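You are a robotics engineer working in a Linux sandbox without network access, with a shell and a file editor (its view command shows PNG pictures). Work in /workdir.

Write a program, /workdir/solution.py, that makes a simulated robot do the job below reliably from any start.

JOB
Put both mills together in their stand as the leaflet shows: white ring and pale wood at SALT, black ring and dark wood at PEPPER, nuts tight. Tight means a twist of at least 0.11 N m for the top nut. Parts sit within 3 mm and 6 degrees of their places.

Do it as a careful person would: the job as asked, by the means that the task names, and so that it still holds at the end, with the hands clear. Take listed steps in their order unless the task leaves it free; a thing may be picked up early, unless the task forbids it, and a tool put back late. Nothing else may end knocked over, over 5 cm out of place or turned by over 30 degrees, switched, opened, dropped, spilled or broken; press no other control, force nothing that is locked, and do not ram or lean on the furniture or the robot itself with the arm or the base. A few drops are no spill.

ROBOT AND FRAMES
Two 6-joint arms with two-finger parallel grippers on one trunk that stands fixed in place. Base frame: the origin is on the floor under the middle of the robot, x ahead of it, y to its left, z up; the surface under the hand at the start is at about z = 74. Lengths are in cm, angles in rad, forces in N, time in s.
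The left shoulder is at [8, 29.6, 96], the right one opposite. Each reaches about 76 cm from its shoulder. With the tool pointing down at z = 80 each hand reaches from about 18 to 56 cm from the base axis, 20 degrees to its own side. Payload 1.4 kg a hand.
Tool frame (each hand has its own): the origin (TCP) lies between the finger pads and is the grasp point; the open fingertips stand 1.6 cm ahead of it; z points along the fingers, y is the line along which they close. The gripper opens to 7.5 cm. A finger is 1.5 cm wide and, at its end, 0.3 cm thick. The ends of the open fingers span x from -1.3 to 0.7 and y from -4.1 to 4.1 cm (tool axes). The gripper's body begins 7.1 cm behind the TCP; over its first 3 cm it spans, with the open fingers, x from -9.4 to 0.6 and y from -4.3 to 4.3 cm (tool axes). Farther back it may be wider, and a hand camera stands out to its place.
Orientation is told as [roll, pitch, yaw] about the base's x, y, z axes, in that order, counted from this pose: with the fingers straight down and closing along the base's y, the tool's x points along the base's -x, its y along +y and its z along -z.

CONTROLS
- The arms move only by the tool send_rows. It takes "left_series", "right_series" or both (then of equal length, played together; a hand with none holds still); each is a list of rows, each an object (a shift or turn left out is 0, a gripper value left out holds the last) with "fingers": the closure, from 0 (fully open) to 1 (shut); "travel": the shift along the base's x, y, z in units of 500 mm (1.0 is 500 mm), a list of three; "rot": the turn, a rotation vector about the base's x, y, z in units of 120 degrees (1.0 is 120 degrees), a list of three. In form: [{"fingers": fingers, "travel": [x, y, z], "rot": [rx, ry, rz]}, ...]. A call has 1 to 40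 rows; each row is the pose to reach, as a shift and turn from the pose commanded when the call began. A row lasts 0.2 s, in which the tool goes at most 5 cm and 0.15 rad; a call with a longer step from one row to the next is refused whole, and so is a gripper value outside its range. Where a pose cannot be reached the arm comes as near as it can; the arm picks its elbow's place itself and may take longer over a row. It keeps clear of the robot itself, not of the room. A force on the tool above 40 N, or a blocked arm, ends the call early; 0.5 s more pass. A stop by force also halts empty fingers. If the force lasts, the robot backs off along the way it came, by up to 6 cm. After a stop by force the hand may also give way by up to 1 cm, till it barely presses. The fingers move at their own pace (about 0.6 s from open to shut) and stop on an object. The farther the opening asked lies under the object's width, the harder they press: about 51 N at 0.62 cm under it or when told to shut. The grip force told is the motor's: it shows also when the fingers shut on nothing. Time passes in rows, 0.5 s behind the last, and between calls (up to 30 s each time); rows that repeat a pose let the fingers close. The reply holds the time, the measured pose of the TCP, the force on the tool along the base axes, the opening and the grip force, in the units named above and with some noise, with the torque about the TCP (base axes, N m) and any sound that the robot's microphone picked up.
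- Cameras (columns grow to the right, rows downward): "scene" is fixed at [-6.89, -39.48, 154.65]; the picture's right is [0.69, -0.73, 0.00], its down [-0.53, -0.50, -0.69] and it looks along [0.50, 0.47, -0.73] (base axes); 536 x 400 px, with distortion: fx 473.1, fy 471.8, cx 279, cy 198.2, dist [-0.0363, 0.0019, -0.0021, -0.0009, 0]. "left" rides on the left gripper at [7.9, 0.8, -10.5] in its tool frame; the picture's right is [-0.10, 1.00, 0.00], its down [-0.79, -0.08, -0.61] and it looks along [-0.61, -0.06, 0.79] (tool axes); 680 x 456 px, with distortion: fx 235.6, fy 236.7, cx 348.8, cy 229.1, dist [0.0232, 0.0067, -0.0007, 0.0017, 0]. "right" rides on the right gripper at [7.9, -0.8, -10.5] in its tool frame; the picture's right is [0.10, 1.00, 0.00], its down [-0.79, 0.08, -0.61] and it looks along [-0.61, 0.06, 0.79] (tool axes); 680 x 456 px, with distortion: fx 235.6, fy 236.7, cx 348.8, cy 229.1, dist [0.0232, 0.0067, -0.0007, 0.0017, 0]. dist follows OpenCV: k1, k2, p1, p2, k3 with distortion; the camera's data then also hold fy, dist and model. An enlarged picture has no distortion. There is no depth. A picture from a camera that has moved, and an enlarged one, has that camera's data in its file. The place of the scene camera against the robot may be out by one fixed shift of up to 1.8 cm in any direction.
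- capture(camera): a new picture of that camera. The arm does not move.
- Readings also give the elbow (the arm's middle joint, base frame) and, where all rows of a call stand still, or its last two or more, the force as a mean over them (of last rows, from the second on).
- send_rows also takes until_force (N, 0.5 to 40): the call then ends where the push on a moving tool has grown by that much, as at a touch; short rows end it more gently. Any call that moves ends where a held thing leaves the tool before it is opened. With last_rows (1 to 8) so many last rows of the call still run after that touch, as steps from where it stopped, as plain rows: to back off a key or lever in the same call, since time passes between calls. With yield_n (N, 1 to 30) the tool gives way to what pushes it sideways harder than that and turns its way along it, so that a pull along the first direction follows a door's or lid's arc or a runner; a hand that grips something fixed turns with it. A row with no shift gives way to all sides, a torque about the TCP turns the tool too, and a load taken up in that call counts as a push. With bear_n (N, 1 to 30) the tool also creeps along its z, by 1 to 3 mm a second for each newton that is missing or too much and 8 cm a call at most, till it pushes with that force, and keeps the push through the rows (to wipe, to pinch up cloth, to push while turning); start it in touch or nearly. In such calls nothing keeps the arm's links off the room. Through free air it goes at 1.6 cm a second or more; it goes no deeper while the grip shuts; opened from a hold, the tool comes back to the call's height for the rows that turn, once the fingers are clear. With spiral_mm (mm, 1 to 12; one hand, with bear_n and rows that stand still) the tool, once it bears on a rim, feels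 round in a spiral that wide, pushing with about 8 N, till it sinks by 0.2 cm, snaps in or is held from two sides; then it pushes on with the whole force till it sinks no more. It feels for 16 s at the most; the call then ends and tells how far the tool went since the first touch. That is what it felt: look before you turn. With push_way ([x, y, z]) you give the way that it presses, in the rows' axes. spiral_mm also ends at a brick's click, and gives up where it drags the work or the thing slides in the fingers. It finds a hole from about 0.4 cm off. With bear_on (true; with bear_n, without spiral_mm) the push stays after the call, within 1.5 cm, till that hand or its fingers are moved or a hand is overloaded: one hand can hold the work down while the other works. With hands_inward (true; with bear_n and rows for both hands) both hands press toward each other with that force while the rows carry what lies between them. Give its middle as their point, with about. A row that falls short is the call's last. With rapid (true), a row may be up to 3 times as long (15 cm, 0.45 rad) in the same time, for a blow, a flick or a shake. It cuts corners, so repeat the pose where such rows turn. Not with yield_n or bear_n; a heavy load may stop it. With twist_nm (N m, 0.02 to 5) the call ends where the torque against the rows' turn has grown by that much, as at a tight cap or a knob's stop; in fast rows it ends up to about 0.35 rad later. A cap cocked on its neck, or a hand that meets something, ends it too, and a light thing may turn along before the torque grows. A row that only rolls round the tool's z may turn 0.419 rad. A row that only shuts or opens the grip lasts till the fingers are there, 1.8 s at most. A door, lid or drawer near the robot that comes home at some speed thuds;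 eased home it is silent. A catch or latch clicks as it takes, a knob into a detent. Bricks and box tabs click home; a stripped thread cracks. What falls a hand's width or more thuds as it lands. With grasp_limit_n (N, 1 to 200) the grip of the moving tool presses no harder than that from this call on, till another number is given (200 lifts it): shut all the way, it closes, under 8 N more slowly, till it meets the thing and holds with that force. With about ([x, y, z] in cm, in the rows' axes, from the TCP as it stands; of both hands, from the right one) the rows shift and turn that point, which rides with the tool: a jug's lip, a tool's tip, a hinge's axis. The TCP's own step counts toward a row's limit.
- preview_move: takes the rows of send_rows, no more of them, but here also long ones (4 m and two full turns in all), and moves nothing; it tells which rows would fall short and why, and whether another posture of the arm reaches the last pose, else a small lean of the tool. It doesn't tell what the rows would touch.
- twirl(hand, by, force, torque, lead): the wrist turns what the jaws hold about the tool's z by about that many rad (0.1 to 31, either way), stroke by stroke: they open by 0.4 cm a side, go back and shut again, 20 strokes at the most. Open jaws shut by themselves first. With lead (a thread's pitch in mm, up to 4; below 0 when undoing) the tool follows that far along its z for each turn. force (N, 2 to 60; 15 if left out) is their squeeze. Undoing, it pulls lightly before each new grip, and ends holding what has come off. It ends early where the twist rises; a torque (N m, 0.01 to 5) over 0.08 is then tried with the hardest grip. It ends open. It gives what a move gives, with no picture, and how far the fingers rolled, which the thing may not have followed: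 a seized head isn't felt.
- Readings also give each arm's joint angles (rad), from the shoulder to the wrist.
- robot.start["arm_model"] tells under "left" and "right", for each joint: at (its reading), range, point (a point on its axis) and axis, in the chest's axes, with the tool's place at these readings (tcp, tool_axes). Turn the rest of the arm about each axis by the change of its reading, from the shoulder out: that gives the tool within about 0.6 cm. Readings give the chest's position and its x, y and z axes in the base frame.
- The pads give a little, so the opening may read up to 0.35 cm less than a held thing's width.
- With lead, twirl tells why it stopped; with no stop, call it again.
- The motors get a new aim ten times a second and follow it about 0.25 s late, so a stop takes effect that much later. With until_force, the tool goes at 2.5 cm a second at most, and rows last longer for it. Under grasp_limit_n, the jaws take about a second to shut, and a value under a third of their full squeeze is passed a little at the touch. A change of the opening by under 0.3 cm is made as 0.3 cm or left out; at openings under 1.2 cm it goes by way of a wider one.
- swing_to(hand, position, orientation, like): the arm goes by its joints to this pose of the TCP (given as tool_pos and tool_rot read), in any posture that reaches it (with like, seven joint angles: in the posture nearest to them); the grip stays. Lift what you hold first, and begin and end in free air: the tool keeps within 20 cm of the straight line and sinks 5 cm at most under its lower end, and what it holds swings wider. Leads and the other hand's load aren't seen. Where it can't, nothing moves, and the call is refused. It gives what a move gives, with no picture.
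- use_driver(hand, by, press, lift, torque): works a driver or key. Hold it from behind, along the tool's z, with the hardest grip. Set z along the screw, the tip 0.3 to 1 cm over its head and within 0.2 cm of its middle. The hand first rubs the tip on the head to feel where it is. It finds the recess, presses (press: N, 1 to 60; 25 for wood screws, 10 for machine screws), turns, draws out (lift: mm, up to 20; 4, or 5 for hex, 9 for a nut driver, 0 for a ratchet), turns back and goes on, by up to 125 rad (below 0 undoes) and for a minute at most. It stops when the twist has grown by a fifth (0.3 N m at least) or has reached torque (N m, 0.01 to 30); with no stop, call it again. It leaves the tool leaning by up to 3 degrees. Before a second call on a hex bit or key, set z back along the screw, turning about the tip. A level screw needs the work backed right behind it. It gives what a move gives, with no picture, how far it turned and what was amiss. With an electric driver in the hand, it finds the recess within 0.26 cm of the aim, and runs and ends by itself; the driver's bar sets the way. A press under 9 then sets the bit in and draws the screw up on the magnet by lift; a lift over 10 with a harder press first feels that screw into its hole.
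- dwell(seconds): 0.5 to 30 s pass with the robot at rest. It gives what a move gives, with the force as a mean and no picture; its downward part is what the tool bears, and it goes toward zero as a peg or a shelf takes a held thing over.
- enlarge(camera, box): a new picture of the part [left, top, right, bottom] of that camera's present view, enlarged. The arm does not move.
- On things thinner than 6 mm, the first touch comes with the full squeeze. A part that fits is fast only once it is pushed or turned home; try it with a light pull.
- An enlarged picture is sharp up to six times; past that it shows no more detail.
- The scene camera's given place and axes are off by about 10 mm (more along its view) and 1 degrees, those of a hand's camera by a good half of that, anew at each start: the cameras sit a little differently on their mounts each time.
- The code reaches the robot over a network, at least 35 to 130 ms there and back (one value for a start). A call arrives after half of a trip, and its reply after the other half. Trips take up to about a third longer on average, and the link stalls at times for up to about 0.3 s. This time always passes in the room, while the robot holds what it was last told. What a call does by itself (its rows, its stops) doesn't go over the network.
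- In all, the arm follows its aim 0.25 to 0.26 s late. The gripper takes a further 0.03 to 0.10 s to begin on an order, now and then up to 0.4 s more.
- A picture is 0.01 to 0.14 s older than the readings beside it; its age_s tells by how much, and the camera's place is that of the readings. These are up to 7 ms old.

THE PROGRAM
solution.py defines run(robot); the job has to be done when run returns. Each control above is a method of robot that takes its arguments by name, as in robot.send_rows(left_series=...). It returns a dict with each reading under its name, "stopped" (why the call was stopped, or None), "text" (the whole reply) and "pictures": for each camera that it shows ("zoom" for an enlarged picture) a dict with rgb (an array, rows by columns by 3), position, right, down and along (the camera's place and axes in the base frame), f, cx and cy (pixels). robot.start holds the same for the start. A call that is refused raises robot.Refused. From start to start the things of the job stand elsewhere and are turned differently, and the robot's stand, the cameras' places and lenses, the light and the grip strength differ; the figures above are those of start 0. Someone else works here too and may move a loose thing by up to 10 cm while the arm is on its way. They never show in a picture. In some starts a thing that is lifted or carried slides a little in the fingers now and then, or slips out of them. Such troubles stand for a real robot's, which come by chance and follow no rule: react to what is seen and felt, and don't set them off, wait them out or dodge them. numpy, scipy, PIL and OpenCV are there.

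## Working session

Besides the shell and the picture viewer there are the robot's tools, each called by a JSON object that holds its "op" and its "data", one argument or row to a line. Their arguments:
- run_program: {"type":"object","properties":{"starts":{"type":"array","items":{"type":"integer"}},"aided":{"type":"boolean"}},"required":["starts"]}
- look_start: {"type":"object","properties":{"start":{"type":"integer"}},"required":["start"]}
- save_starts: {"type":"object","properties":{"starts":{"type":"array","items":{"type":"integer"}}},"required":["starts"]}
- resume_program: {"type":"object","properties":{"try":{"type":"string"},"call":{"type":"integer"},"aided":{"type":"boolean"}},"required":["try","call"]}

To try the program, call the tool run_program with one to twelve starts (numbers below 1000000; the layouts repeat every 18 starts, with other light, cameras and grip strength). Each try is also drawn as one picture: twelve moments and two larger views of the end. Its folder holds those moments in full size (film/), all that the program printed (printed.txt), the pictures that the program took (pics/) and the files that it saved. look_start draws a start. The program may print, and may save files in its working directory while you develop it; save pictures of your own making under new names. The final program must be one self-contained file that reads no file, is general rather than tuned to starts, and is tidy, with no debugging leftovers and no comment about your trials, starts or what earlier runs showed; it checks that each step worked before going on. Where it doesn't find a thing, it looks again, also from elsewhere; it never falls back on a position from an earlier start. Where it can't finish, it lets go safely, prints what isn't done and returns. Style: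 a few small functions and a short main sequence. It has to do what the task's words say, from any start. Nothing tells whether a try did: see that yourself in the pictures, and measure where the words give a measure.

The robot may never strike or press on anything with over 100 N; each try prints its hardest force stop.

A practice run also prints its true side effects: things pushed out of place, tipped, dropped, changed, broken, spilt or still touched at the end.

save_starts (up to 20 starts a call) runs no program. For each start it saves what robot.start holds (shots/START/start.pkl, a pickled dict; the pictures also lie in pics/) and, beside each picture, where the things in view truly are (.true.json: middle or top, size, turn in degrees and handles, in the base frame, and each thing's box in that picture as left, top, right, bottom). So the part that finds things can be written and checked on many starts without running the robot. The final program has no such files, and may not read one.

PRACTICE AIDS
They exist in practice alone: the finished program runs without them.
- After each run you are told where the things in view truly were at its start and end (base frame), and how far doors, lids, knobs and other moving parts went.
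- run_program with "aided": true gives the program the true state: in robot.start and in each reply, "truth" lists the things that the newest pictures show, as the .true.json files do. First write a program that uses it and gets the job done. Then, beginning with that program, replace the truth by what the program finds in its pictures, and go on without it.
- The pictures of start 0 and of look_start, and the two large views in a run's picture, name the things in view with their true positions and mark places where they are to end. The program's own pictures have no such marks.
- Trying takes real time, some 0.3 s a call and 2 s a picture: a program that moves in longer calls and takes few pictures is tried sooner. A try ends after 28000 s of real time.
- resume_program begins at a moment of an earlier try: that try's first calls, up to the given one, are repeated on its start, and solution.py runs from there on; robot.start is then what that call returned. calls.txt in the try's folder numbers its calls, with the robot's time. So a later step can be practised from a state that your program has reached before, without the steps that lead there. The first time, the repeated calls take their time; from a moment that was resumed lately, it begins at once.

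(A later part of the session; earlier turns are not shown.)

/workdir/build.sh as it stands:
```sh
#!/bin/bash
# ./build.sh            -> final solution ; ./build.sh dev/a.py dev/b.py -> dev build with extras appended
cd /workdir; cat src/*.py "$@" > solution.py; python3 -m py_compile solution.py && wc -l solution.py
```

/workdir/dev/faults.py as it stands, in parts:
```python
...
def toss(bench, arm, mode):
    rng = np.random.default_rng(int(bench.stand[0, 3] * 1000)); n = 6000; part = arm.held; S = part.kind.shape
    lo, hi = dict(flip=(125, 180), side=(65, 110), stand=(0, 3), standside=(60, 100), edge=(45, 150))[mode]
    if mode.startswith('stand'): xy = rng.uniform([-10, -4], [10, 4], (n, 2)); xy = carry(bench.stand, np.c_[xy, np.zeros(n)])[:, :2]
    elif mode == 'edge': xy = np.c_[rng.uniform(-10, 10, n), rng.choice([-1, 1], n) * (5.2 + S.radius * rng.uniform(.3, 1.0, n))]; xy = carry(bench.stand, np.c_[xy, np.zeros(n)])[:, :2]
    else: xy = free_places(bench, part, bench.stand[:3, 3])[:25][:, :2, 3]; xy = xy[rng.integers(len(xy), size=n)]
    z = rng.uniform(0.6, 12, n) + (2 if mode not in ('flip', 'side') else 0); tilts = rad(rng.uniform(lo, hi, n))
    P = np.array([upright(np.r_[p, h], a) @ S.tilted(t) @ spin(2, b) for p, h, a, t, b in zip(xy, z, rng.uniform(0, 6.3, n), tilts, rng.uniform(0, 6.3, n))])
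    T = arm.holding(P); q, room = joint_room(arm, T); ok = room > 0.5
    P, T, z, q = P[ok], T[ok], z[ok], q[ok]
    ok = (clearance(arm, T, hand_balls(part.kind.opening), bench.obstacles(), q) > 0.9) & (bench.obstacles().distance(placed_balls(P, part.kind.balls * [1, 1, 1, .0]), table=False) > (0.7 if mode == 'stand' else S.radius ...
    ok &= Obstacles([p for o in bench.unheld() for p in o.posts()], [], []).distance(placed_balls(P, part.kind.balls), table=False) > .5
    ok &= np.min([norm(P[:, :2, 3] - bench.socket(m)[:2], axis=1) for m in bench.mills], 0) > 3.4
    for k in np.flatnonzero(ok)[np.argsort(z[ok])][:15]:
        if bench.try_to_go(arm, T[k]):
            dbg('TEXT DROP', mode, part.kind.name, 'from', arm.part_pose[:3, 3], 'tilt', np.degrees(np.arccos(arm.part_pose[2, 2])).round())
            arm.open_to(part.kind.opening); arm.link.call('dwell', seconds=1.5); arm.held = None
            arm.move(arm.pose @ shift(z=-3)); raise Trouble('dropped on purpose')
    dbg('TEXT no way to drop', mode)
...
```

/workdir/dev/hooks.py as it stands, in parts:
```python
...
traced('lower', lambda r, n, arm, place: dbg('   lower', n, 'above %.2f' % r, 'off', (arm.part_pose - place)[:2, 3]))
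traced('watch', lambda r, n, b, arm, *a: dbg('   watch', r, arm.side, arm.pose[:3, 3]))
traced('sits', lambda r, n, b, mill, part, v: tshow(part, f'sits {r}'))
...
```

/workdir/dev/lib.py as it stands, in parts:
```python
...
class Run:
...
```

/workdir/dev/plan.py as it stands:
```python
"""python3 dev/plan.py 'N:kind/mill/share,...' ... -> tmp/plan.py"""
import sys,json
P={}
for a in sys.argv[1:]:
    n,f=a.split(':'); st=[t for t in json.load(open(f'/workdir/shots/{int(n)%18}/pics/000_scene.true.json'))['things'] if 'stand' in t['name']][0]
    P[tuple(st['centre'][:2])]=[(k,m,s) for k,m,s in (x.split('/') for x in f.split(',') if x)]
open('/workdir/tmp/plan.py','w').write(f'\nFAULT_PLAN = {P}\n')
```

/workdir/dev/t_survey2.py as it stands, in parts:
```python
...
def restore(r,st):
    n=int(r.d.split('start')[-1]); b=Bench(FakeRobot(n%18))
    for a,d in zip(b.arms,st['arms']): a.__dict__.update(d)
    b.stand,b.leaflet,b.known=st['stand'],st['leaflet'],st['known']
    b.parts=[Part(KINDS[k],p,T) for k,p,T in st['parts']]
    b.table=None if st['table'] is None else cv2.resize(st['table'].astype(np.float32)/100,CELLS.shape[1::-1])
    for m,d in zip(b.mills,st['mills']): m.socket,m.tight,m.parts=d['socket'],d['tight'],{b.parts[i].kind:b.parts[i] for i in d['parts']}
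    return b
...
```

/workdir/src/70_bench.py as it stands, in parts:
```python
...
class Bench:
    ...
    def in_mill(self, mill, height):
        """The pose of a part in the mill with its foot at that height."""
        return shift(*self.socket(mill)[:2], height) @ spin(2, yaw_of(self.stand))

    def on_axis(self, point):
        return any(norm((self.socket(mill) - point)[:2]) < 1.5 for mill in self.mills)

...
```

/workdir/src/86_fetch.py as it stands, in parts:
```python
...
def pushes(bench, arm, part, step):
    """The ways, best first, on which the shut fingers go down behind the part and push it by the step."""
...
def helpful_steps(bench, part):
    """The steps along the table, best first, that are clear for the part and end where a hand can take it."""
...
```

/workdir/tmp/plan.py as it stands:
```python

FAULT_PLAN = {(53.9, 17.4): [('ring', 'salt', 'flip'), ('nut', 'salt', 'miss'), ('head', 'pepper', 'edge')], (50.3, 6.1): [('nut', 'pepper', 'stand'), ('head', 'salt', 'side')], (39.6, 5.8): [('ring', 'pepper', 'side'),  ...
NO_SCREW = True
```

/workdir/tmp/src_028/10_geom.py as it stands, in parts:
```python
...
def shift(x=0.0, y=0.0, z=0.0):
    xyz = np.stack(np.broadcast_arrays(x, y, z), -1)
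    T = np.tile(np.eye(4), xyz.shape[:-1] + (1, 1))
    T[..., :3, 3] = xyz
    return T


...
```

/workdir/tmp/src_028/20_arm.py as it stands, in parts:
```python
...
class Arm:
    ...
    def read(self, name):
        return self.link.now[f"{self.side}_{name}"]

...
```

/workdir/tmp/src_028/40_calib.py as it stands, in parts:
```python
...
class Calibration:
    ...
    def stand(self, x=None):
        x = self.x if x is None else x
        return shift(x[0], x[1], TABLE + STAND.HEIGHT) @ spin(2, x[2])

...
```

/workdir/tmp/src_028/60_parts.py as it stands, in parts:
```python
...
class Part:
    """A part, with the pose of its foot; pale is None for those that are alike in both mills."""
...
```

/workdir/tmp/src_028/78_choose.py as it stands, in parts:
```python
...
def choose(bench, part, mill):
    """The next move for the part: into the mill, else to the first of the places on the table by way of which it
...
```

```bash
cd /workdir && cat > tmp/t3.py <<'E'
exec(open('/workdir/dev/t_survey2.py').read().split("if __name__")[0])
r=Run('030_start123'); st=[e['state'] for e in r.log if e['kind']=='state'][2]
b=restore(r,st); print([p.kind.name for p in b.parts])
b.parts=[p for p in b.parts if b.on_axis(p.foot)]
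hd=Part(HEADS,False,b.in_mill(b.mills[1],85.)); b.parts.append(hd); b.mills[1].parts[HEADS]=hd
for x,y in [(0,0),(0,-3.5),(0,3.5),(10,0),(-10,0),(4,-3.8),(-4,-3.8),(9,-3.5),(-9,3.8)]:
    p=Part(NUTS,None,b.stand@shift(x,y,0)); b.parts.append(p); t0=time.time()
    m=choose(b,p,b.mills[1]); s=''
    if not m: s=[(a.side,len(pushes(b,a,p,step))) for step in helpful_steps(b,p)[:4] for a in b.arms]
    print((x,y),p.foot,bool(m),m and (m.arm.side,round(m.score,1),m.place is None),s,f'{time.time()-t0:.0f}s',flush=True); b.parts.remove(p)
E
python3 tmp/t3.py; (timeout 500 python3 dev/fake.py 0 30; grep -E "TEXT|TROUBLE|Error|Traceback|ON_TIP" tmp/fake/log.txt | head -20) 2>&1 | tail -30
```

```text
['spindle', 'ring', 'barrel', 'head', 'spindle', 'ring', 'barrel', 'head', 'nut', 'nut']
(0, 0) [50.25  3.5  76.  ] True ('left', np.float64(1.6), False)  27s
(0, -3.5) [50.66  6.98 76.  ] True ('left', np.float64(3.1), True)  1s
(0, 3.5) [49.85  0.02 76.  ] True ('right', np.float64(3.1), True)  1s
(10, 0) [40.32  4.66 76.  ] True ('left', np.float64(3.3), True)  1s
(-10, 0) [60.19  2.34 76.  ] False <__main__.Move object at 0x7fa3b070e330> [('left', 0), ('right', 0), ('left', 0), ('right', 0), ('left', 0), ('right', 0), ('left', 0), ('right', 0)] 29s
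(4, -3.8) [46.72  7.74 76.  ] True ('left', np.float64(2.8), True)  17s
(-4, -3.8) [54.67  6.81 76.  ] True ('left', np.float64(3.2), True)  1s
(9, -3.5) [41.72  8.02 76.  ] True ('left', np.float64(3.4), True)  1s
(-9, 3.8) [58.75 -1.32 76.  ] False <__main__.Move object at 0x7fa3b07d9950> [('left', 0), ('right', 0), ('left', 0), ('right', 0), ('left', 0), ('right', 0), ('left', 0), ('right', 0)] 39s
Looking again: dropped on purpose.
= views_of(bench, part.foot + span / 2 * UP, span + 4)
  File "solution.py", line 1606, in views_of
    if watch(bench, arm, [point], earlier=views):
       ~~~~~^^^^^^^^^^^^^^^^^^^^^^^^^^^^^^^^^^^^
  File "solution.py", line 2260, in g
    if after: after(r, _N['call'] - n, *a, **k)
              ~~~~~^^^^^^^^^^^^^^^^^^^^^^^^^^^^
TypeError: <lambda>() got an unexpected keyword argument 'earlier'

clock 440.5000000000002
[ 159 p 76  198.3] TEXT no way to drop flip
[ 319 p119  389.8] TEXT DROP edge head from [49.49 16.43 78.41] tilt 59.0
[ 322 p119  391.8] TROUBLE dropped on purpose @ ['add_part', 'put_in', 'toss']
[ 363 p143  440.5] Traceback (most recent call last):
TypeError: <lambda>() got an unexpected keyword argument 'earlier'
```

```bash
cd /workdir && sed -i "s/traced('watch', lambda r, n, b, arm, \*a:/traced('watch', lambda r, n, b, arm, *a, **k:/" dev/hooks.py && sed -i 's/flip=(125, 180)/flip=(100, 150)/; s/z = rng.uniform(0.6, 12, n)/z = rng.uniform(0.6, 14 if mode == "flip" else 9, n)/; s/P, T, z, q = P\[ok\], T\[ok\], z\[ok\], q\[ok\]/P, T, z, q = P[ok], T[ok], (z - (mode == "flip") * 12 * tilts)[ok], q[ok]/; s/n = 6000/n = 15000/' dev/faults.py && ./build.sh dev/hooks.py tmp/plan.py dev/faults.py && (timeout 280 python3 dev/fake.py 0 30; grep -E "TEXT|TROUBLE|Error|Traceback|ON_TIP|SURVEY" tmp/fake/log.txt | cut -c1-200 | head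 -20) 2>&1 | tail -30; sed 's#tmp/fake#tmp/fake2#g' dev/fake.py > tmp/fake2.py; sed -i "s/('head', 'salt', 'edge'), ('nut', 'pepper', 'miss'), ('spindle', 'pepper', 'edge')/('nut', 'salt', 'miss')/" solution.py; (timeout 280 python3 tmp/fake2.py 3 30; grep -E "TEXT|TROUBLE|Error|Traceback|ON_TIP|missed" tmp/fake2/log.txt | cut -c1-200| head -20) 2>&1 | tail -30; ./build.sh dev/hooks.py tmp/plan.py dev/faults.py
```

```text
2409 solution.py
Looking again: dropped on purpose.
Looking again: dropped on purpose.
(arm.held, f'missed {r}', arm); return True
                        ~~~~~~~~~~~~~^^^^^^^^^^^^^^^^^^^^^^^^^^^^^^^^^^
  File "solution.py", line 2216, in call
    r = _call(self, control, **a); _N['call'] += 1
  File "solution.py", line 209, in call
    reply = getattr(self.robot, control)(**arguments)
            ~~~~~~~^^^^^^^^^^^^^^^^^^^^^
AttributeError: 'Fake' object has no attribute 'capture'

clock 659.9000000000007
[  87 p 49  114.0] SURVEY [('sp', 34.2, 9.6), ('sp', 65.5, 23.5), ('riD', 32.5, -3.5), ('riP', 43.0, 35.9), ('baD', 43.7, 49.2), ('baP', 68.7, 8.8), ('heD', 50.2, 0.6), ('heP', 37.2, 27.6), ('nu', 55.
[ 165 p 78  205.9] TEXT DROP flip ring from [37.41 18.59 81.89] tilt 116.0
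[ 168 p 78  207.9] TROUBLE dropped on purpose @ ['add_part', 'put_in', 'toss']
[ 218 p106  283.3] SURVEY [('riD', 32.5, -3.5), ('riP', 43.0, 35.9), ('baD', 43.7, 49.2), ('baP', 68.7, 8.8), ('heD', 50.2, 0.6), ('heP', 37.2, 27.6), ('nu', 55.3, 39.5), ('nu', 52.1, -22.0), ('sp', 5
[ 405 p156  505.0] TEXT DROP edge head from [49.54  8.9  78.21] tilt 61.0
[ 408 p156  507.0] TROUBLE dropped on purpose @ ['add_part', 'put_in', 'toss']
[ 459 p184  588.1] SURVEY [('riP', 43.0, 35.9), ('baP', 68.7, 8.8), ('heD', 50.2, 0.6), ('nu', 55.3, 39.5), ('nu', 52.1, -22.0), ('sp', 34.2, 9.6), ('sp', 65.5, 23.5), ('riD', 32.5, -3.5), ('baD', 43.
[ 510 p202  657.4] TEXT MISS by [-0.6  -0.04  0.  ]
[ 513 p202  659.9] Traceback (most recent call last):
AttributeError: 'Fake' object has no attribute 'capture'
(arm.held, f'missed {r}', arm); return True
                        ~~~~~~~~~~~~~^^^^^^^^^^^^^^^^^^^^^^^^^^^^^^^^^^
  File "solution.py", line 2216, in call
    r = _call(self, control, **a); _N['call'] += 1
  File "solution.py", line 209, in call
    reply = getattr(self.robot, control)(**arguments)
            ~~~~~~~^^^^^^^^^^^^^^^^^^^^^
AttributeError: 'Fake' object has no attribute 'capture'

clock 438.70000000000016
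[ 357 p133  436.2] TEXT MISS by [-0.59  0.12  0.  ]
[ 360 p133  438.7] Traceback (most recent call last):
    if off is not None: arm.link.call('capture', camera=arm.other.side); tshow(arm.held, f'missed {r}', arm); return True
AttributeError: 'Fake' object has no attribute 'capture'
2409 solution.py
```

```bash
cd /workdir && ls && cat tmp/plan.py && wc -l src/*.py solution.py
```

```text
__pycache__
build.sh
dev
mk.sh
mont.py
pics
runs
shots
solution.py
src
start0
tmp

FAULT_PLAN = {(53.9, 17.4): [('ring', 'salt', 'flip'), ('nut', 'salt', 'miss'), ('head', 'pepper', 'edge')], (50.3, 6.1): [('nut', 'pepper', 'stand'), ('head', 'salt', 'side')], (39.6, 5.8): [('ring', 'pepper', 'side'), ('nut', 'salt', 'standside')], (55.3, 17.3): [('head', 'salt', 'edge'), ('nut', 'pepper', 'miss'), ('spindle', 'pepper', 'edge')], (46.3, 6.1): [('ring', 'salt', 'stand'), ('barrel', 'pepper', 'edge')], (53.1, 3.9): [('ring', 'pepper', 'flip'), ('nut', 'salt', 'edge')], (54.8, 6.5): [('spindle', 'salt', 'side'), ('head', 'pepper', 'flip'), ('nut', 'pepper', 'miss')], (54.0, 2.2): [('barrel', 'salt', 'flip'), ('nut', 'salt', 'stand')], (51.7, 20.1): [('ring', 'salt', 'edge'), ('head', 'salt', 'standside')], (56.4, 13.1): [('nut', 'pepper', 'stand'), ('ring', 'pepper', 'standside')], (45.0, -3.5): [('head', 'pepper', 'edge'), ('nut', 'pepper', 'edge')], (50.4, 3.4): [('head', 'salt', 'edge'), ('nut', 'salt', 'miss'), ('ring', 'pepper', 'side')]}
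NO_SCREW = True
   139 src/10_geom.py
   214 src/20_arm.py
   191 src/25_shapes.py
   213 src/30_vision.py
    96 src/40_calib.py
   127 src/50_plan.py
    82 src/60_parts.py
   141 src/70_bench.py
   207 src/74_survey.py
   158 src/78_choose.py
   175 src/80_handle.py
   205 src/84_mill.py
   122 src/86_fetch.py
   131 src/90_main.py
  2409 solution.py
  4610 total
```

{"op": "run_program", "data": {
  "starts": [126,127,128,129,131,132,133,134,136,137,138,141],
  "aided": true
}}

```text
start 126: the program ran to its end; ended at 1266 s after 719 calls; force stops 0; side effects: none; picture: runs/032_start126/film.png
truly, at the start (base frame, cm): mill stand middle [53.9, 17.4, 75.0], turned 95.0 degrees; mill spindle middle [34.2, 9.5, 81.6], turned -161.0 degrees; grinding ring middle [32.5, -3.5, 74.8], turned -136.0 degrees; mill barrel middle [43.7, 49.2, 78.9], turned -53.0 degrees; mill head middle [50.2, 0.5, 76.2], turned -24.0 degrees; mill spindle middle [65.5, 23.5, 81.6], turned -20.0 degrees; grinding ring middle [43.0, 35.9, 74.8], turned -87.0 degrees; mill barrel middle [68.7, 8.8, 78.9], turned 97.0 degrees; mill head middle [37.2, 27.6, 76.2], turned -93.0 degrees; top nut middle [55.3, 39.5, 74.9], turned -169.0 degrees; top nut middle [52.1, -22.0, 74.9], turned 95.0 degrees
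truly, at the end (base frame, cm): mill stand middle [53.9, 17.4, 75.0], turned 95.0 degrees; mill spindle middle [52.8, 23.1, 82.8], turned -87.0 degrees; grinding ring middle [53.9, 11.6, 77.1], turned -34.0 degrees; mill barrel middle [54.0, 11.6, 80.9], turned -103.0 degrees; mill head middle [53.9, 11.6, 87.2], turned -44.0 degrees; mill spindle middle [53.9, 11.6, 82.8], turned -88.0 degrees; grinding ring middle [52.8, 23.1, 77.1], turned -65.0 degrees; mill barrel middle [52.9, 23.2, 80.9], turned 146.0 degrees; mill head middle [52.9, 23.1, 87.2], turned 156.0 degrees; top nut middle [53.9, 11.6, 90.9], turned 100.0 degrees; top nut middle [52.8, 23.1, 90.9], turned 74.0 degrees
Looking again: dropped on purpose.
Looking again: dropped on purpose.
The salt mill is together and tight.
The pepper mill is together and tight.

start 127: the program ran to its end; ended at 1193 s after 685 calls; force stops 0; side effects: none; picture: runs/032_start127/film.png
truly, at the start (base frame, cm): mill stand middle [50.3, 6.1, 75.0], turned 1.0 degrees; mill spindle middle [71.5, 25.0, 81.6], turned -87.0 degrees; grinding ring middle [50.2, -9.9, 74.8], turned 173.0 degrees; mill barrel middle [65.1, 45.5, 78.9], turned -19.0 degrees; mill head middle [45.2, -25.8, 76.2], turned 160.0 degrees; mill spindle middle [68.4, 13.3, 81.6], turned -162.0 degrees; grinding ring middle [57.9, 17.2, 74.8], turned 160.0 degrees; mill barrel middle [71.1, -26.7, 78.9], turned 95.0 degrees; mill head middle [48.2, 28.5, 76.2], turned 53.0 degrees; top nut middle [54.7, 36.4, 74.9], turned 122.0 degrees; top nut middle [60.9, -8.1, 74.9], turned 140.0 degrees
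truly, at the end (base frame, cm): mill stand middle [50.3, 6.1, 75.0], turned 1.0 degrees; mill spindle middle [56.1, 6.8, 82.8], turned 178.0 degrees; grinding ring middle [44.5, 6.5, 77.1], turned -174.0 degrees; mill barrel middle [44.5, 6.6, 80.9], turned -66.0 degrees; mill head middle [44.5, 6.6, 87.2], turned 27.0 degrees; mill spindle middle [44.5, 6.6, 82.8], turned 178.0 degrees; mill barrel middle [56.2, 6.7, 80.9], turned 160.0 degrees; mill head middle [56.1, 6.8, 87.2], turned 21.0 degrees; top nut middle [44.5, 6.6, 90.9], turned 9.0 degrees; top nut middle [56.1, 6.8, 90.9], turned 121.0 degrees
Looking again: dropped on purpose.
Looking again: dropped on purpose.
The salt mill is together and tight.
The pepper mill is together and tight.

start 128: the program ran to its end; ended at 1291 s after 684 calls; force stops 0; side effects: none; picture: runs/032_start128/film.png
truly, at the start (base frame, cm): mill stand middle [39.6, 5.8, 75.0], turned -13.0 degrees; mill spindle middle [68.6, 30.4, 81.6], turned 48.0 degrees; grinding ring middle [38.7, -8.3, 74.8], turned 75.0 degrees; mill barrel middle [40.6, 51.1, 78.9], turned -111.0 degrees; mill head middle [36.0, -19.6, 76.2], turned -55.0 degrees; mill spindle middle [58.8, -20.0, 81.6], turned -55.0 degrees; grinding ring middle [31.6, 18.9, 74.8], turned -82.0 degrees; mill barrel middle [61.7, 9.3, 78.9], turned 132.0 degrees; mill head middle [58.5, 29.7, 76.2], turned 3.0 degrees; top nut middle [71.4, 37.5, 74.9], turned 27.0 degrees; top nut middle [55.7, -29.8, 74.9], turned -151.0 degrees
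truly, at the end (base frame, cm): mill stand middle [39.6, 5.8, 75.0], turned -13.0 degrees; mill spindle middle [45.3, 5.1, 82.8], turned -14.0 degrees; grinding ring middle [34.1, 7.8, 77.1], turned 81.0 degrees; mill barrel middle [34.1, 7.8, 80.9], turned 167.0 degrees; mill head middle [34.1, 7.8, 87.2], turned -40.0 degrees; mill spindle middle [34.1, 7.7, 82.8], turned -15.0 degrees; grinding ring middle [45.4, 5.0, 77.1], turned -44.0 degrees; mill barrel middle [45.4, 5.0, 80.9], turned 88.0 degrees; mill head middle [45.4, 5.0, 87.2], turned -42.0 degrees; top nut middle [34.1, 7.7, 90.9], turned -89.0 degrees; top nut middle [45.3, 5.1, 90.9], turned 177.0 degrees
Looking again: dropped on purpose.
Looking again: dropped on purpose.
The salt mill is together and tight.
The pepper mill is together and tight.

start 129: the program ran to its end; ended at 1351 s after 747 calls; force stops 0; side effects: none; picture: runs/032_start129/film.png
truly, at the start (base frame, cm): mill stand middle [55.2, 17.4, 75.0], turned -11.0 degrees; mill spindle middle [34.2, 48.5, 81.6], turned 54.0 degrees; grinding ring middle [34.3, 3.6, 74.8], turned 55.0 degrees; mill barrel middle [70.4, 31.6, 78.9], turned -90.0 degrees; mill head middle [51.2, -10.5, 76.2], turned -175.0 degrees; mill spindle middle [39.4, 12.3, 81.6], turned 154.0 degrees; grinding ring middle [37.0, 21.2, 74.8], turned 67.0 degrees; mill barrel middle [49.9, 3.6, 78.9], turned 162.0 degrees; mill head middle [39.0, 30.3, 76.2], turned 89.0 degrees; top nut middle [53.8, 29.9, 74.9], turned 126.0 degrees; top nut middle [62.2, -14.9, 74.9], turned -83.0 degrees
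truly, at the end (base frame, cm): mill stand middle [55.2, 17.4, 75.0], turned -11.0 degrees; mill spindle middle [61.1, 16.8, 82.8], turned -103.0 degrees; grinding ring middle [49.6, 19.1, 77.1], turned 87.0 degrees; mill barrel middle [49.6, 19.1, 80.9], turned -104.0 degrees; mill head middle [49.6, 19.1, 87.2], turned -141.0 degrees; mill spindle middle [49.7, 19.1, 82.8], turned 166.0 degrees; grinding ring middle [61.1, 16.9, 77.1], turned -18.0 degrees; mill barrel middle [61.1, 16.8, 80.9], turned 149.0 degrees; mill head middle [61.0, 16.8, 87.2], turned 24.0 degrees; top nut middle [49.7, 19.1, 90.9], turned 40.0 degrees; top nut middle [61.1, 16.8, 90.9], turned -93.0 degrees
Looking again: dropped on purpose.
Looking again: the spindle's foot was not made out.
Looking again: dropped on purpose.
The salt mill is together and tight.
The pepper mill is together and tight.

start 131: the program ran to its end; ended at 1046 s after 630 calls; force stops 0; side effects: none; picture: runs/032_start131/film.png
truly, at the start (base frame, cm): mill stand middle [46.3, 6.1, 75.0], turned 168.0 degrees; mill spindle middle [61.5, -6.2, 81.6], turned -88.0 degrees; grinding ring middle [29.7, -2.9, 74.8], turned -74.0 degrees; mill barrel middle [49.9, 39.5, 78.9], turned -132.0 degrees; mill head middle [64.7, 8.9, 76.2], turned -74.0 degrees; mill spindle middle [64.0, -16.7, 81.6], turned -164.0 degrees; grinding ring middle [29.4, 11.7, 74.8], turned 82.0 degrees; mill barrel middle [49.3, -10.7, 78.9], turned -28.0 degrees; mill head middle [49.7, 29.7, 76.2], turned -33.0 degrees; top nut middle [60.2, 31.9, 74.9], turned 139.0 degrees; top nut middle [47.8, -36.1, 74.9], turned 105.0 degrees
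truly, at the end (base frame, cm): mill stand middle [46.3, 6.1, 75.0], turned 168.0 degrees; mill spindle middle [40.5, 6.7, 82.8], turned -105.0 degrees; grinding ring middle [51.9, 4.3, 77.1], turned -119.0 degrees; mill barrel middle [52.0, 4.2, 80.9], turned 152.0 degrees; mill head middle [51.9, 4.2, 87.2], turned -76.0 degrees; mill spindle middle [51.9, 4.3, 82.8], turned 165.0 degrees; grinding ring middle [40.5, 6.7, 77.1], turned 54.0 degrees; mill barrel middle [40.6, 6.8, 80.9], turned 85.0 degrees; mill head middle [40.5, 6.7, 87.2], turned -69.0 degrees; top nut middle [51.9, 4.3, 90.9], turned 60.0 degrees; top nut middle [40.5, 6.7, 90.9], turned 123.0 degrees
Looking again: dropped on purpose.
Looking again: dropped on purpose.
The salt mill is together and tight.
The pepper mill is together and tight.

start 132: the program ran to its end; ended at 1957 s after 1059 calls; force stops 0; side effects: none; picture: runs/032_start132/film.png
truly, at the start (base frame, cm): mill stand middle [53.1, 3.9, 75.0], turned 9.0 degrees; mill spindle middle [66.6, -9.6, 81.6], turned -64.0 degrees; grinding ring middle [28.9, 1.6, 74.8], turned -1.0 degrees; mill barrel middle [50.5, 43.2, 78.9], turned -43.0 degrees; mill head middle [63.8, -34.7, 76.2], turned 70.0 degrees; mill spindle middle [33.2, 11.4, 81.6], turned -158.0 degrees; grinding ring middle [48.7, 20.3, 74.8], turned 85.0 degrees; mill barrel middle [63.9, -22.5, 78.9], turned 42.0 degrees; mill head middle [40.1, 20.6, 76.2], turned 123.0 degrees; top nut middle [58.6, 34.2, 74.9], turned 163.0 degrees; top nut middle [52.8, -13.1, 74.9], turned 80.0 degrees
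truly, at the end (base frame, cm): mill stand middle [53.1, 3.9, 75.0], turned 9.0 degrees; mill spindle middle [58.8, 5.5, 82.8], turned -83.0 degrees; grinding ring middle [47.3, 3.6, 77.1], turned -38.0 degrees; mill barrel middle [47.4, 3.6, 80.9], turned -101.0 degrees; mill head middle [47.4, 3.6, 87.2], turned 119.0 degrees; mill spindle middle [47.4, 3.6, 82.8], turned -172.0 degrees; grinding ring middle [58.8, 5.4, 77.1], turned -152.0 degrees; mill barrel middle [58.8, 5.4, 80.9], turned 88.0 degrees; mill head middle [58.8, 5.5, 87.2], turned 106.0 degrees; top nut middle [58.8, 5.5, 90.9], turned -99.0 degrees; top nut middle [47.4, 3.6, 90.9], turned 45.0 degrees
Looking again: the left arm was stopped (stopped in row 4 (left hand): the held thing left the tool; the commanded pose is now the measured one).
Looking again: dropped on purpose.
Looking again: the ring for the pepper mill had to be pushed.
Looking again: the head would not go home.
Looking again: the right arm was stopped (stopped in row 5 (right hand): the held thing left the tool; the commanded pose is now the measured one).
Looking again: the left arm was stopped (stopped in row 14 (left hand): the held thing left the tool; the commanded pose is now the measured one).
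Looking again: the nut for the pepper mill had to be pushed.
The salt mill is together and tight.
The pepper mill is together and tight.

start 133: the program ran to its end; ended at 1622 s after 861 calls; force stops 0; side effects: none; picture: runs/032_start133/film.png
truly, at the start (base frame, cm): mill stand middle [54.8, 6.5, 75.0], turned -93.0 degrees; mill spindle middle [38.6, 12.4, 81.6], turned 9.0 degrees; grinding ring middle [31.3, -11.0, 74.8], turned -37.0 degrees; mill barrel middle [67.2, 17.2, 78.9], turned -67.0 degrees; mill head middle [50.6, -31.7, 76.2], turned 72.0 degrees; mill spindle middle [29.5, -21.2, 81.6], turned -24.0 degrees; grinding ring middle [52.0, 24.4, 74.8], turned -25.0 degrees; mill barrel middle [68.1, -4.0, 78.9], turned -44.0 degrees; mill head middle [50.0, 34.6, 76.2], turned 128.0 degrees; top nut middle [68.0, 24.3, 74.9], turned 172.0 degrees; top nut middle [58.6, -17.6, 74.9], turned -153.0 degrees
truly, at the end (base frame, cm): mill stand middle [54.8, 6.5, 75.0], turned -93.0 degrees; mill spindle middle [55.0, 0.6, 82.8], turned -96.0 degrees; mill barrel middle [55.8, 12.2, 80.9], turned -76.0 degrees; mill head middle [55.7, 12.2, 87.2], turned 119.0 degrees; mill spindle middle [55.7, 12.2, 82.8], turned -6.0 degrees; mill barrel middle [55.1, 0.6, 80.9], turned -36.0 degrees; mill head middle [55.0, 0.6, 87.2], turned 111.0 degrees; top nut middle [55.7, 12.2, 90.9], turned 102.0 degrees; top nut middle [55.0, 0.6, 90.9], turned 176.0 degrees
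Looking again: dropped on purpose.
Looking again: the left arm was stopped (stopped in row 11 (left hand): the held thing left the tool; the commanded pose is now the measured one).
Looking again: the barrel is not where it was.
Looking again: dropped on purpose.
The salt mill is together and tight.
The pepper mill is together and tight.

start 134: the program ran to its end; ended at 1510 s after 786 calls; force stops 0; side effects: none; picture: runs/032_start134/film.png
truly, at the start (base frame, cm): mill stand middle [54.0, 2.2, 75.0], turned -41.0 degrees; mill spindle middle [49.3, 18.1, 81.6], turned 61.0 degrees; grinding ring middle [35.4, -3.1, 74.8], turned -97.0 degrees; mill barrel middle [54.4, 25.9, 78.9], turned 109.0 degrees; mill head middle [34.2, 13.4, 76.2], turned 78.0 degrees; mill spindle middle [64.2, 26.3, 81.6], turned -110.0 degrees; grinding ring middle [26.8, 16.6, 74.8], turned -65.0 degrees; mill barrel middle [54.2, -31.8, 78.9], turned -160.0 degrees; mill head middle [43.0, 37.1, 76.2], turned 151.0 degrees; top nut middle [70.5, 38.7, 74.9], turned -10.0 degrees; top nut middle [59.0, -18.7, 74.9], turned -114.0 degrees
truly, at the end (base frame, cm): mill stand middle [54.0, 2.2, 75.0], turned -41.0 degrees; mill spindle middle [50.0, 6.4, 82.8], turned 46.0 degrees; grinding ring middle [50.0, 6.3, 77.1], turned -103.0 degrees; mill barrel middle [50.0, 6.3, 80.9], turned 79.0 degrees; mill head middle [50.0, 6.3, 87.2], turned 86.0 degrees; mill spindle middle [58.8, -1.2, 82.8], turned -134.0 degrees; grinding ring middle [58.9, -1.2, 77.1], turned 16.0 degrees; mill barrel middle [58.9, -1.2, 80.9], turned -130.0 degrees; mill head middle [58.8, -1.2, 87.2], turned 128.0 degrees; top nut middle [58.8, -1.2, 90.9],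 turned -37.0 degrees; top nut middle [50.0, 6.4, 90.9], turned -132.0 degrees
Looking again: dropped on purpose.
Looking again: dropped on purpose.
Looking again: the nut for the pepper mill had to be pushed.
The salt mill is together and tight.
The pepper mill is together and tight.

start 136: the program ran to its end; ended at 1960 s after 907 calls; force stops 0; side effects: none; picture: runs/032_start136/film.png
truly, at the start (base frame, cm): mill stand middle [51.7, 20.1, 75.0], turned -81.0 degrees; mill spindle middle [64.4, 29.0, 81.6], turned -77.0 degrees; grinding ring middle [32.1, 22.2, 74.8], turned 25.0 degrees; mill barrel middle [59.0, 54.3, 78.9], turned -62.0 degrees; mill head middle [47.2, -8.3, 76.2], turned -34.0 degrees; mill spindle middle [33.9, 12.9, 81.6], turned -139.0 degrees; grinding ring middle [31.9, 30.6, 74.8], turned -64.0 degrees; mill barrel middle [57.1, -6.9, 78.9], turned -70.0 degrees; mill head middle [45.3, 42.8, 76.2], turned -20.0 degrees; top nut middle [60.7, 44.3, 74.9], turned -72.0 degrees; top nut middle [64.5, 2.1, 74.9], turned -26.0 degrees
truly, at the end (base frame, cm): mill stand middle [51.7, 20.1, 75.0], turned -81.0 degrees; mill spindle middle [51.5, 26.0, 82.8], turned -81.0 degrees; grinding ring middle [51.4, 25.9, 77.1], turned 145.0 degrees; mill barrel middle [51.5, 25.9, 80.9], turned -90.0 degrees; mill head middle [55.2, 20.1, 78.6], turned -113.0 degrees; mill spindle middle [53.2, 14.5, 82.8], turned -81.0 degrees; grinding ring middle [53.1, 14.5, 77.1], turned -143.0 degrees; mill barrel middle [53.1, 14.5, 80.9], turned -45.0 degrees; mill head middle [45.3, 42.8, 76.2], turned -20.0 degrees; top nut middle [60.7, 44.3, 74.9], turned -72.0 degrees; top nut middle [64.5, 2.1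, 74.9], turned -26.0 degrees
Looking again: dropped on purpose.
Looking again: the head is not where it was.
Looking again: dropped on purpose.
Looking again: the head for the salt mill had to be pushed.
Looking again: the head for the salt mill is out of reach.
Looking again: the head for the salt mill is out of reach.
Looking again: the head for the salt mill is out of reach.
Looking again: the head for the salt mill is out of reach.
Looking again: the head for the salt mill is out of reach.
The salt mill lacks: head, nut, tightening.
The pepper mill lacks: head, nut, tightening.

start 137: the program ran to its end; ended at 1542 s after 821 calls; force stops 0; side effects: none; picture: runs/032_start137/film.png
truly, at the start (base frame, cm): mill stand middle [56.4, 13.1, 75.0], turned -101.0 degrees; mill spindle middle [68.3, 9.2, 81.6], turned 96.0 degrees; grinding ring middle [47.7, -13.9, 74.8], turned -54.0 degrees; mill barrel middle [39.1, 13.3, 78.9], turned -99.0 degrees; mill head middle [55.6, -11.9, 76.2], turned 144.0 degrees; mill spindle middle [67.8, -7.5, 81.6], turned -45.0 degrees; grinding ring middle [57.6, 29.7, 74.8], turned -57.0 degrees; mill barrel middle [43.1, -25.1, 78.9], turned 25.0 degrees; mill head middle [35.9, 41.4, 76.2], turned 93.0 degrees; top nut middle [79.7, 32.4, 74.9], turned 170.0 degrees; top nut middle [56.5, -21.8, 74.9], turned -117.0 degrees
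truly, at the end (base frame, cm): mill stand middle [56.5, 13.1, 75.0], turned -101.0 degrees; mill spindle middle [58.1, 18.7, 82.8], turned 76.0 degrees; grinding ring middle [58.2, 18.6, 77.1], turned -38.0 degrees; mill barrel middle [58.2, 18.6, 80.9], turned -90.0 degrees; mill head middle [58.2, 18.7, 87.2], turned 168.0 degrees; mill spindle middle [56.0, 7.3, 82.8], turned -13.0 degrees; grinding ring middle [55.9, 7.3, 77.1], turned -6.0 degrees; mill barrel middle [55.8, 7.3, 80.9], turned 54.0 degrees; mill head middle [55.9, 7.3, 87.2], turned 23.0 degrees; top nut middle [58.1, 18.7, 90.9], turned 101.0 degrees; top nut middle [56.0, 7.3, 90.9], turned -158.0 degrees
Looking again: dropped on purpose.
Looking again: dropped on purpose.
Looking again: the left arm was stopped (stopped in row 4 (left hand): the held thing left the tool; the commanded pose is now the measured one).
The salt mill is together and tight.
The pepper mill is together and tight.

start 138: the program ran to its end; ended at 1461 s after 808 calls; force stops 0; side effects: none; picture: runs/032_start138/film.png
truly, at the start (base frame, cm): mill stand middle [45.0, -3.5, 75.0], turned -1.0 degrees; mill spindle middle [38.8, 18.8, 81.6], turned -36.0 degrees; grinding ring middle [45.4, -22.0, 74.8], turned -95.0 degrees; mill barrel middle [66.3, 10.5, 78.9], turned 12.0 degrees; mill head middle [68.9, -14.4, 76.2], turned 103.0 degrees; mill spindle middle [47.1, -32.0, 81.6], turned -116.0 degrees; grinding ring middle [32.6, 9.1, 74.8], turned -52.0 degrees; mill barrel middle [60.0, -17.1, 78.9], turned -139.0 degrees; mill head middle [58.9, 41.8, 76.2], turned -67.0 degrees; top nut middle [51.1, 22.2, 74.9], turned -27.0 degrees; top nut middle [57.3, -40.1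, 74.9], turned 168.0 degrees
truly, at the end (base frame, cm): mill stand middle [45.0, -3.5, 75.0], turned -1.0 degrees; mill spindle middle [39.2, -2.8, 82.8], turned -4.0 degrees; mill barrel middle [39.3, -2.9, 80.9], turned -23.0 degrees; mill head middle [39.2, -2.8, 87.2], turned 116.0 degrees; mill spindle middle [50.8, -3.0, 82.8], turned -94.0 degrees; grinding ring middle [50.7, -3.0, 77.1], turned -61.0 degrees; mill barrel middle [50.8, -3.0, 80.9], turned -98.0 degrees; mill head middle [50.8, -3.0, 87.2], turned 100.0 degrees; top nut middle [50.8, -3.0, 90.9], turned -154.0 degrees; top nut middle [39.2, -2.8, 90.9], turned 143.0 degrees
Looking again: the left arm was stopped (stopped in row 4 (left hand): the held thing left the tool; the commanded pose is now the measured one).
Looking again: the left arm was stopped (stopped in row 1 (left hand): the held thing left the tool; the commanded pose is now the measured one).
Looking again: dropped on purpose.
Looking again: the nut is not where it was.
Looking again: dropped on purpose.
The salt mill is together and tight.
The pepper mill is together and tight.

start 141: the program ran to its end; ended at 1224 s after 714 calls; force stops 0; side effects: none; picture: runs/032_start141/film.png
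truly, at the start (base frame, cm): mill stand middle [50.4, 3.4, 75.0], turned 173.0 degrees; mill spindle middle [52.6, 25.2, 81.6], turned -103.0 degrees; grinding ring middle [42.9, -12.4, 74.8], turned 152.0 degrees; mill barrel middle [66.8, 21.1, 78.9], turned -99.0 degrees; mill head middle [64.1, -8.3, 76.2], turned 73.0 degrees; mill spindle middle [42.1, -29.1, 81.6], turned -22.0 degrees; grinding ring middle [29.7, 10.6, 74.8], turned 125.0 degrees; mill barrel middle [71.5, -33.5, 78.9], turned -92.0 degrees; mill head middle [49.8, 17.7, 76.2], turned -55.0 degrees; top nut middle [67.7, 41.3, 74.9], turned 159.0 degrees; top nut middle [52.0, -13.9, 74.9], turned -89.0 degrees
truly, at the end (base frame, cm): mill stand middle [50.4, 3.4, 75.0], turned 173.0 degrees; mill spindle middle [56.1, 2.2, 82.8], turned -100.0 degrees; mill barrel middle [56.1, 2.2, 80.9], turned -146.0 degrees; mill head middle [56.1, 2.1, 87.2], turned 38.0 degrees; mill spindle middle [44.6, 3.5, 82.8], turned 80.0 degrees; mill barrel middle [44.6, 3.5, 80.9], turned -49.0 degrees; mill head middle [44.6, 3.5, 87.2], turned -72.0 degrees; top nut middle [44.6, 3.5, 90.9], turned 47.0 degrees; top nut middle [56.1, 2.2, 90.9], turned -111.0 degrees
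Looking again: dropped on purpose.
Looking again: dropped on purpose.
The salt mill is together and tight.
The pepper mill is together and tight.
```

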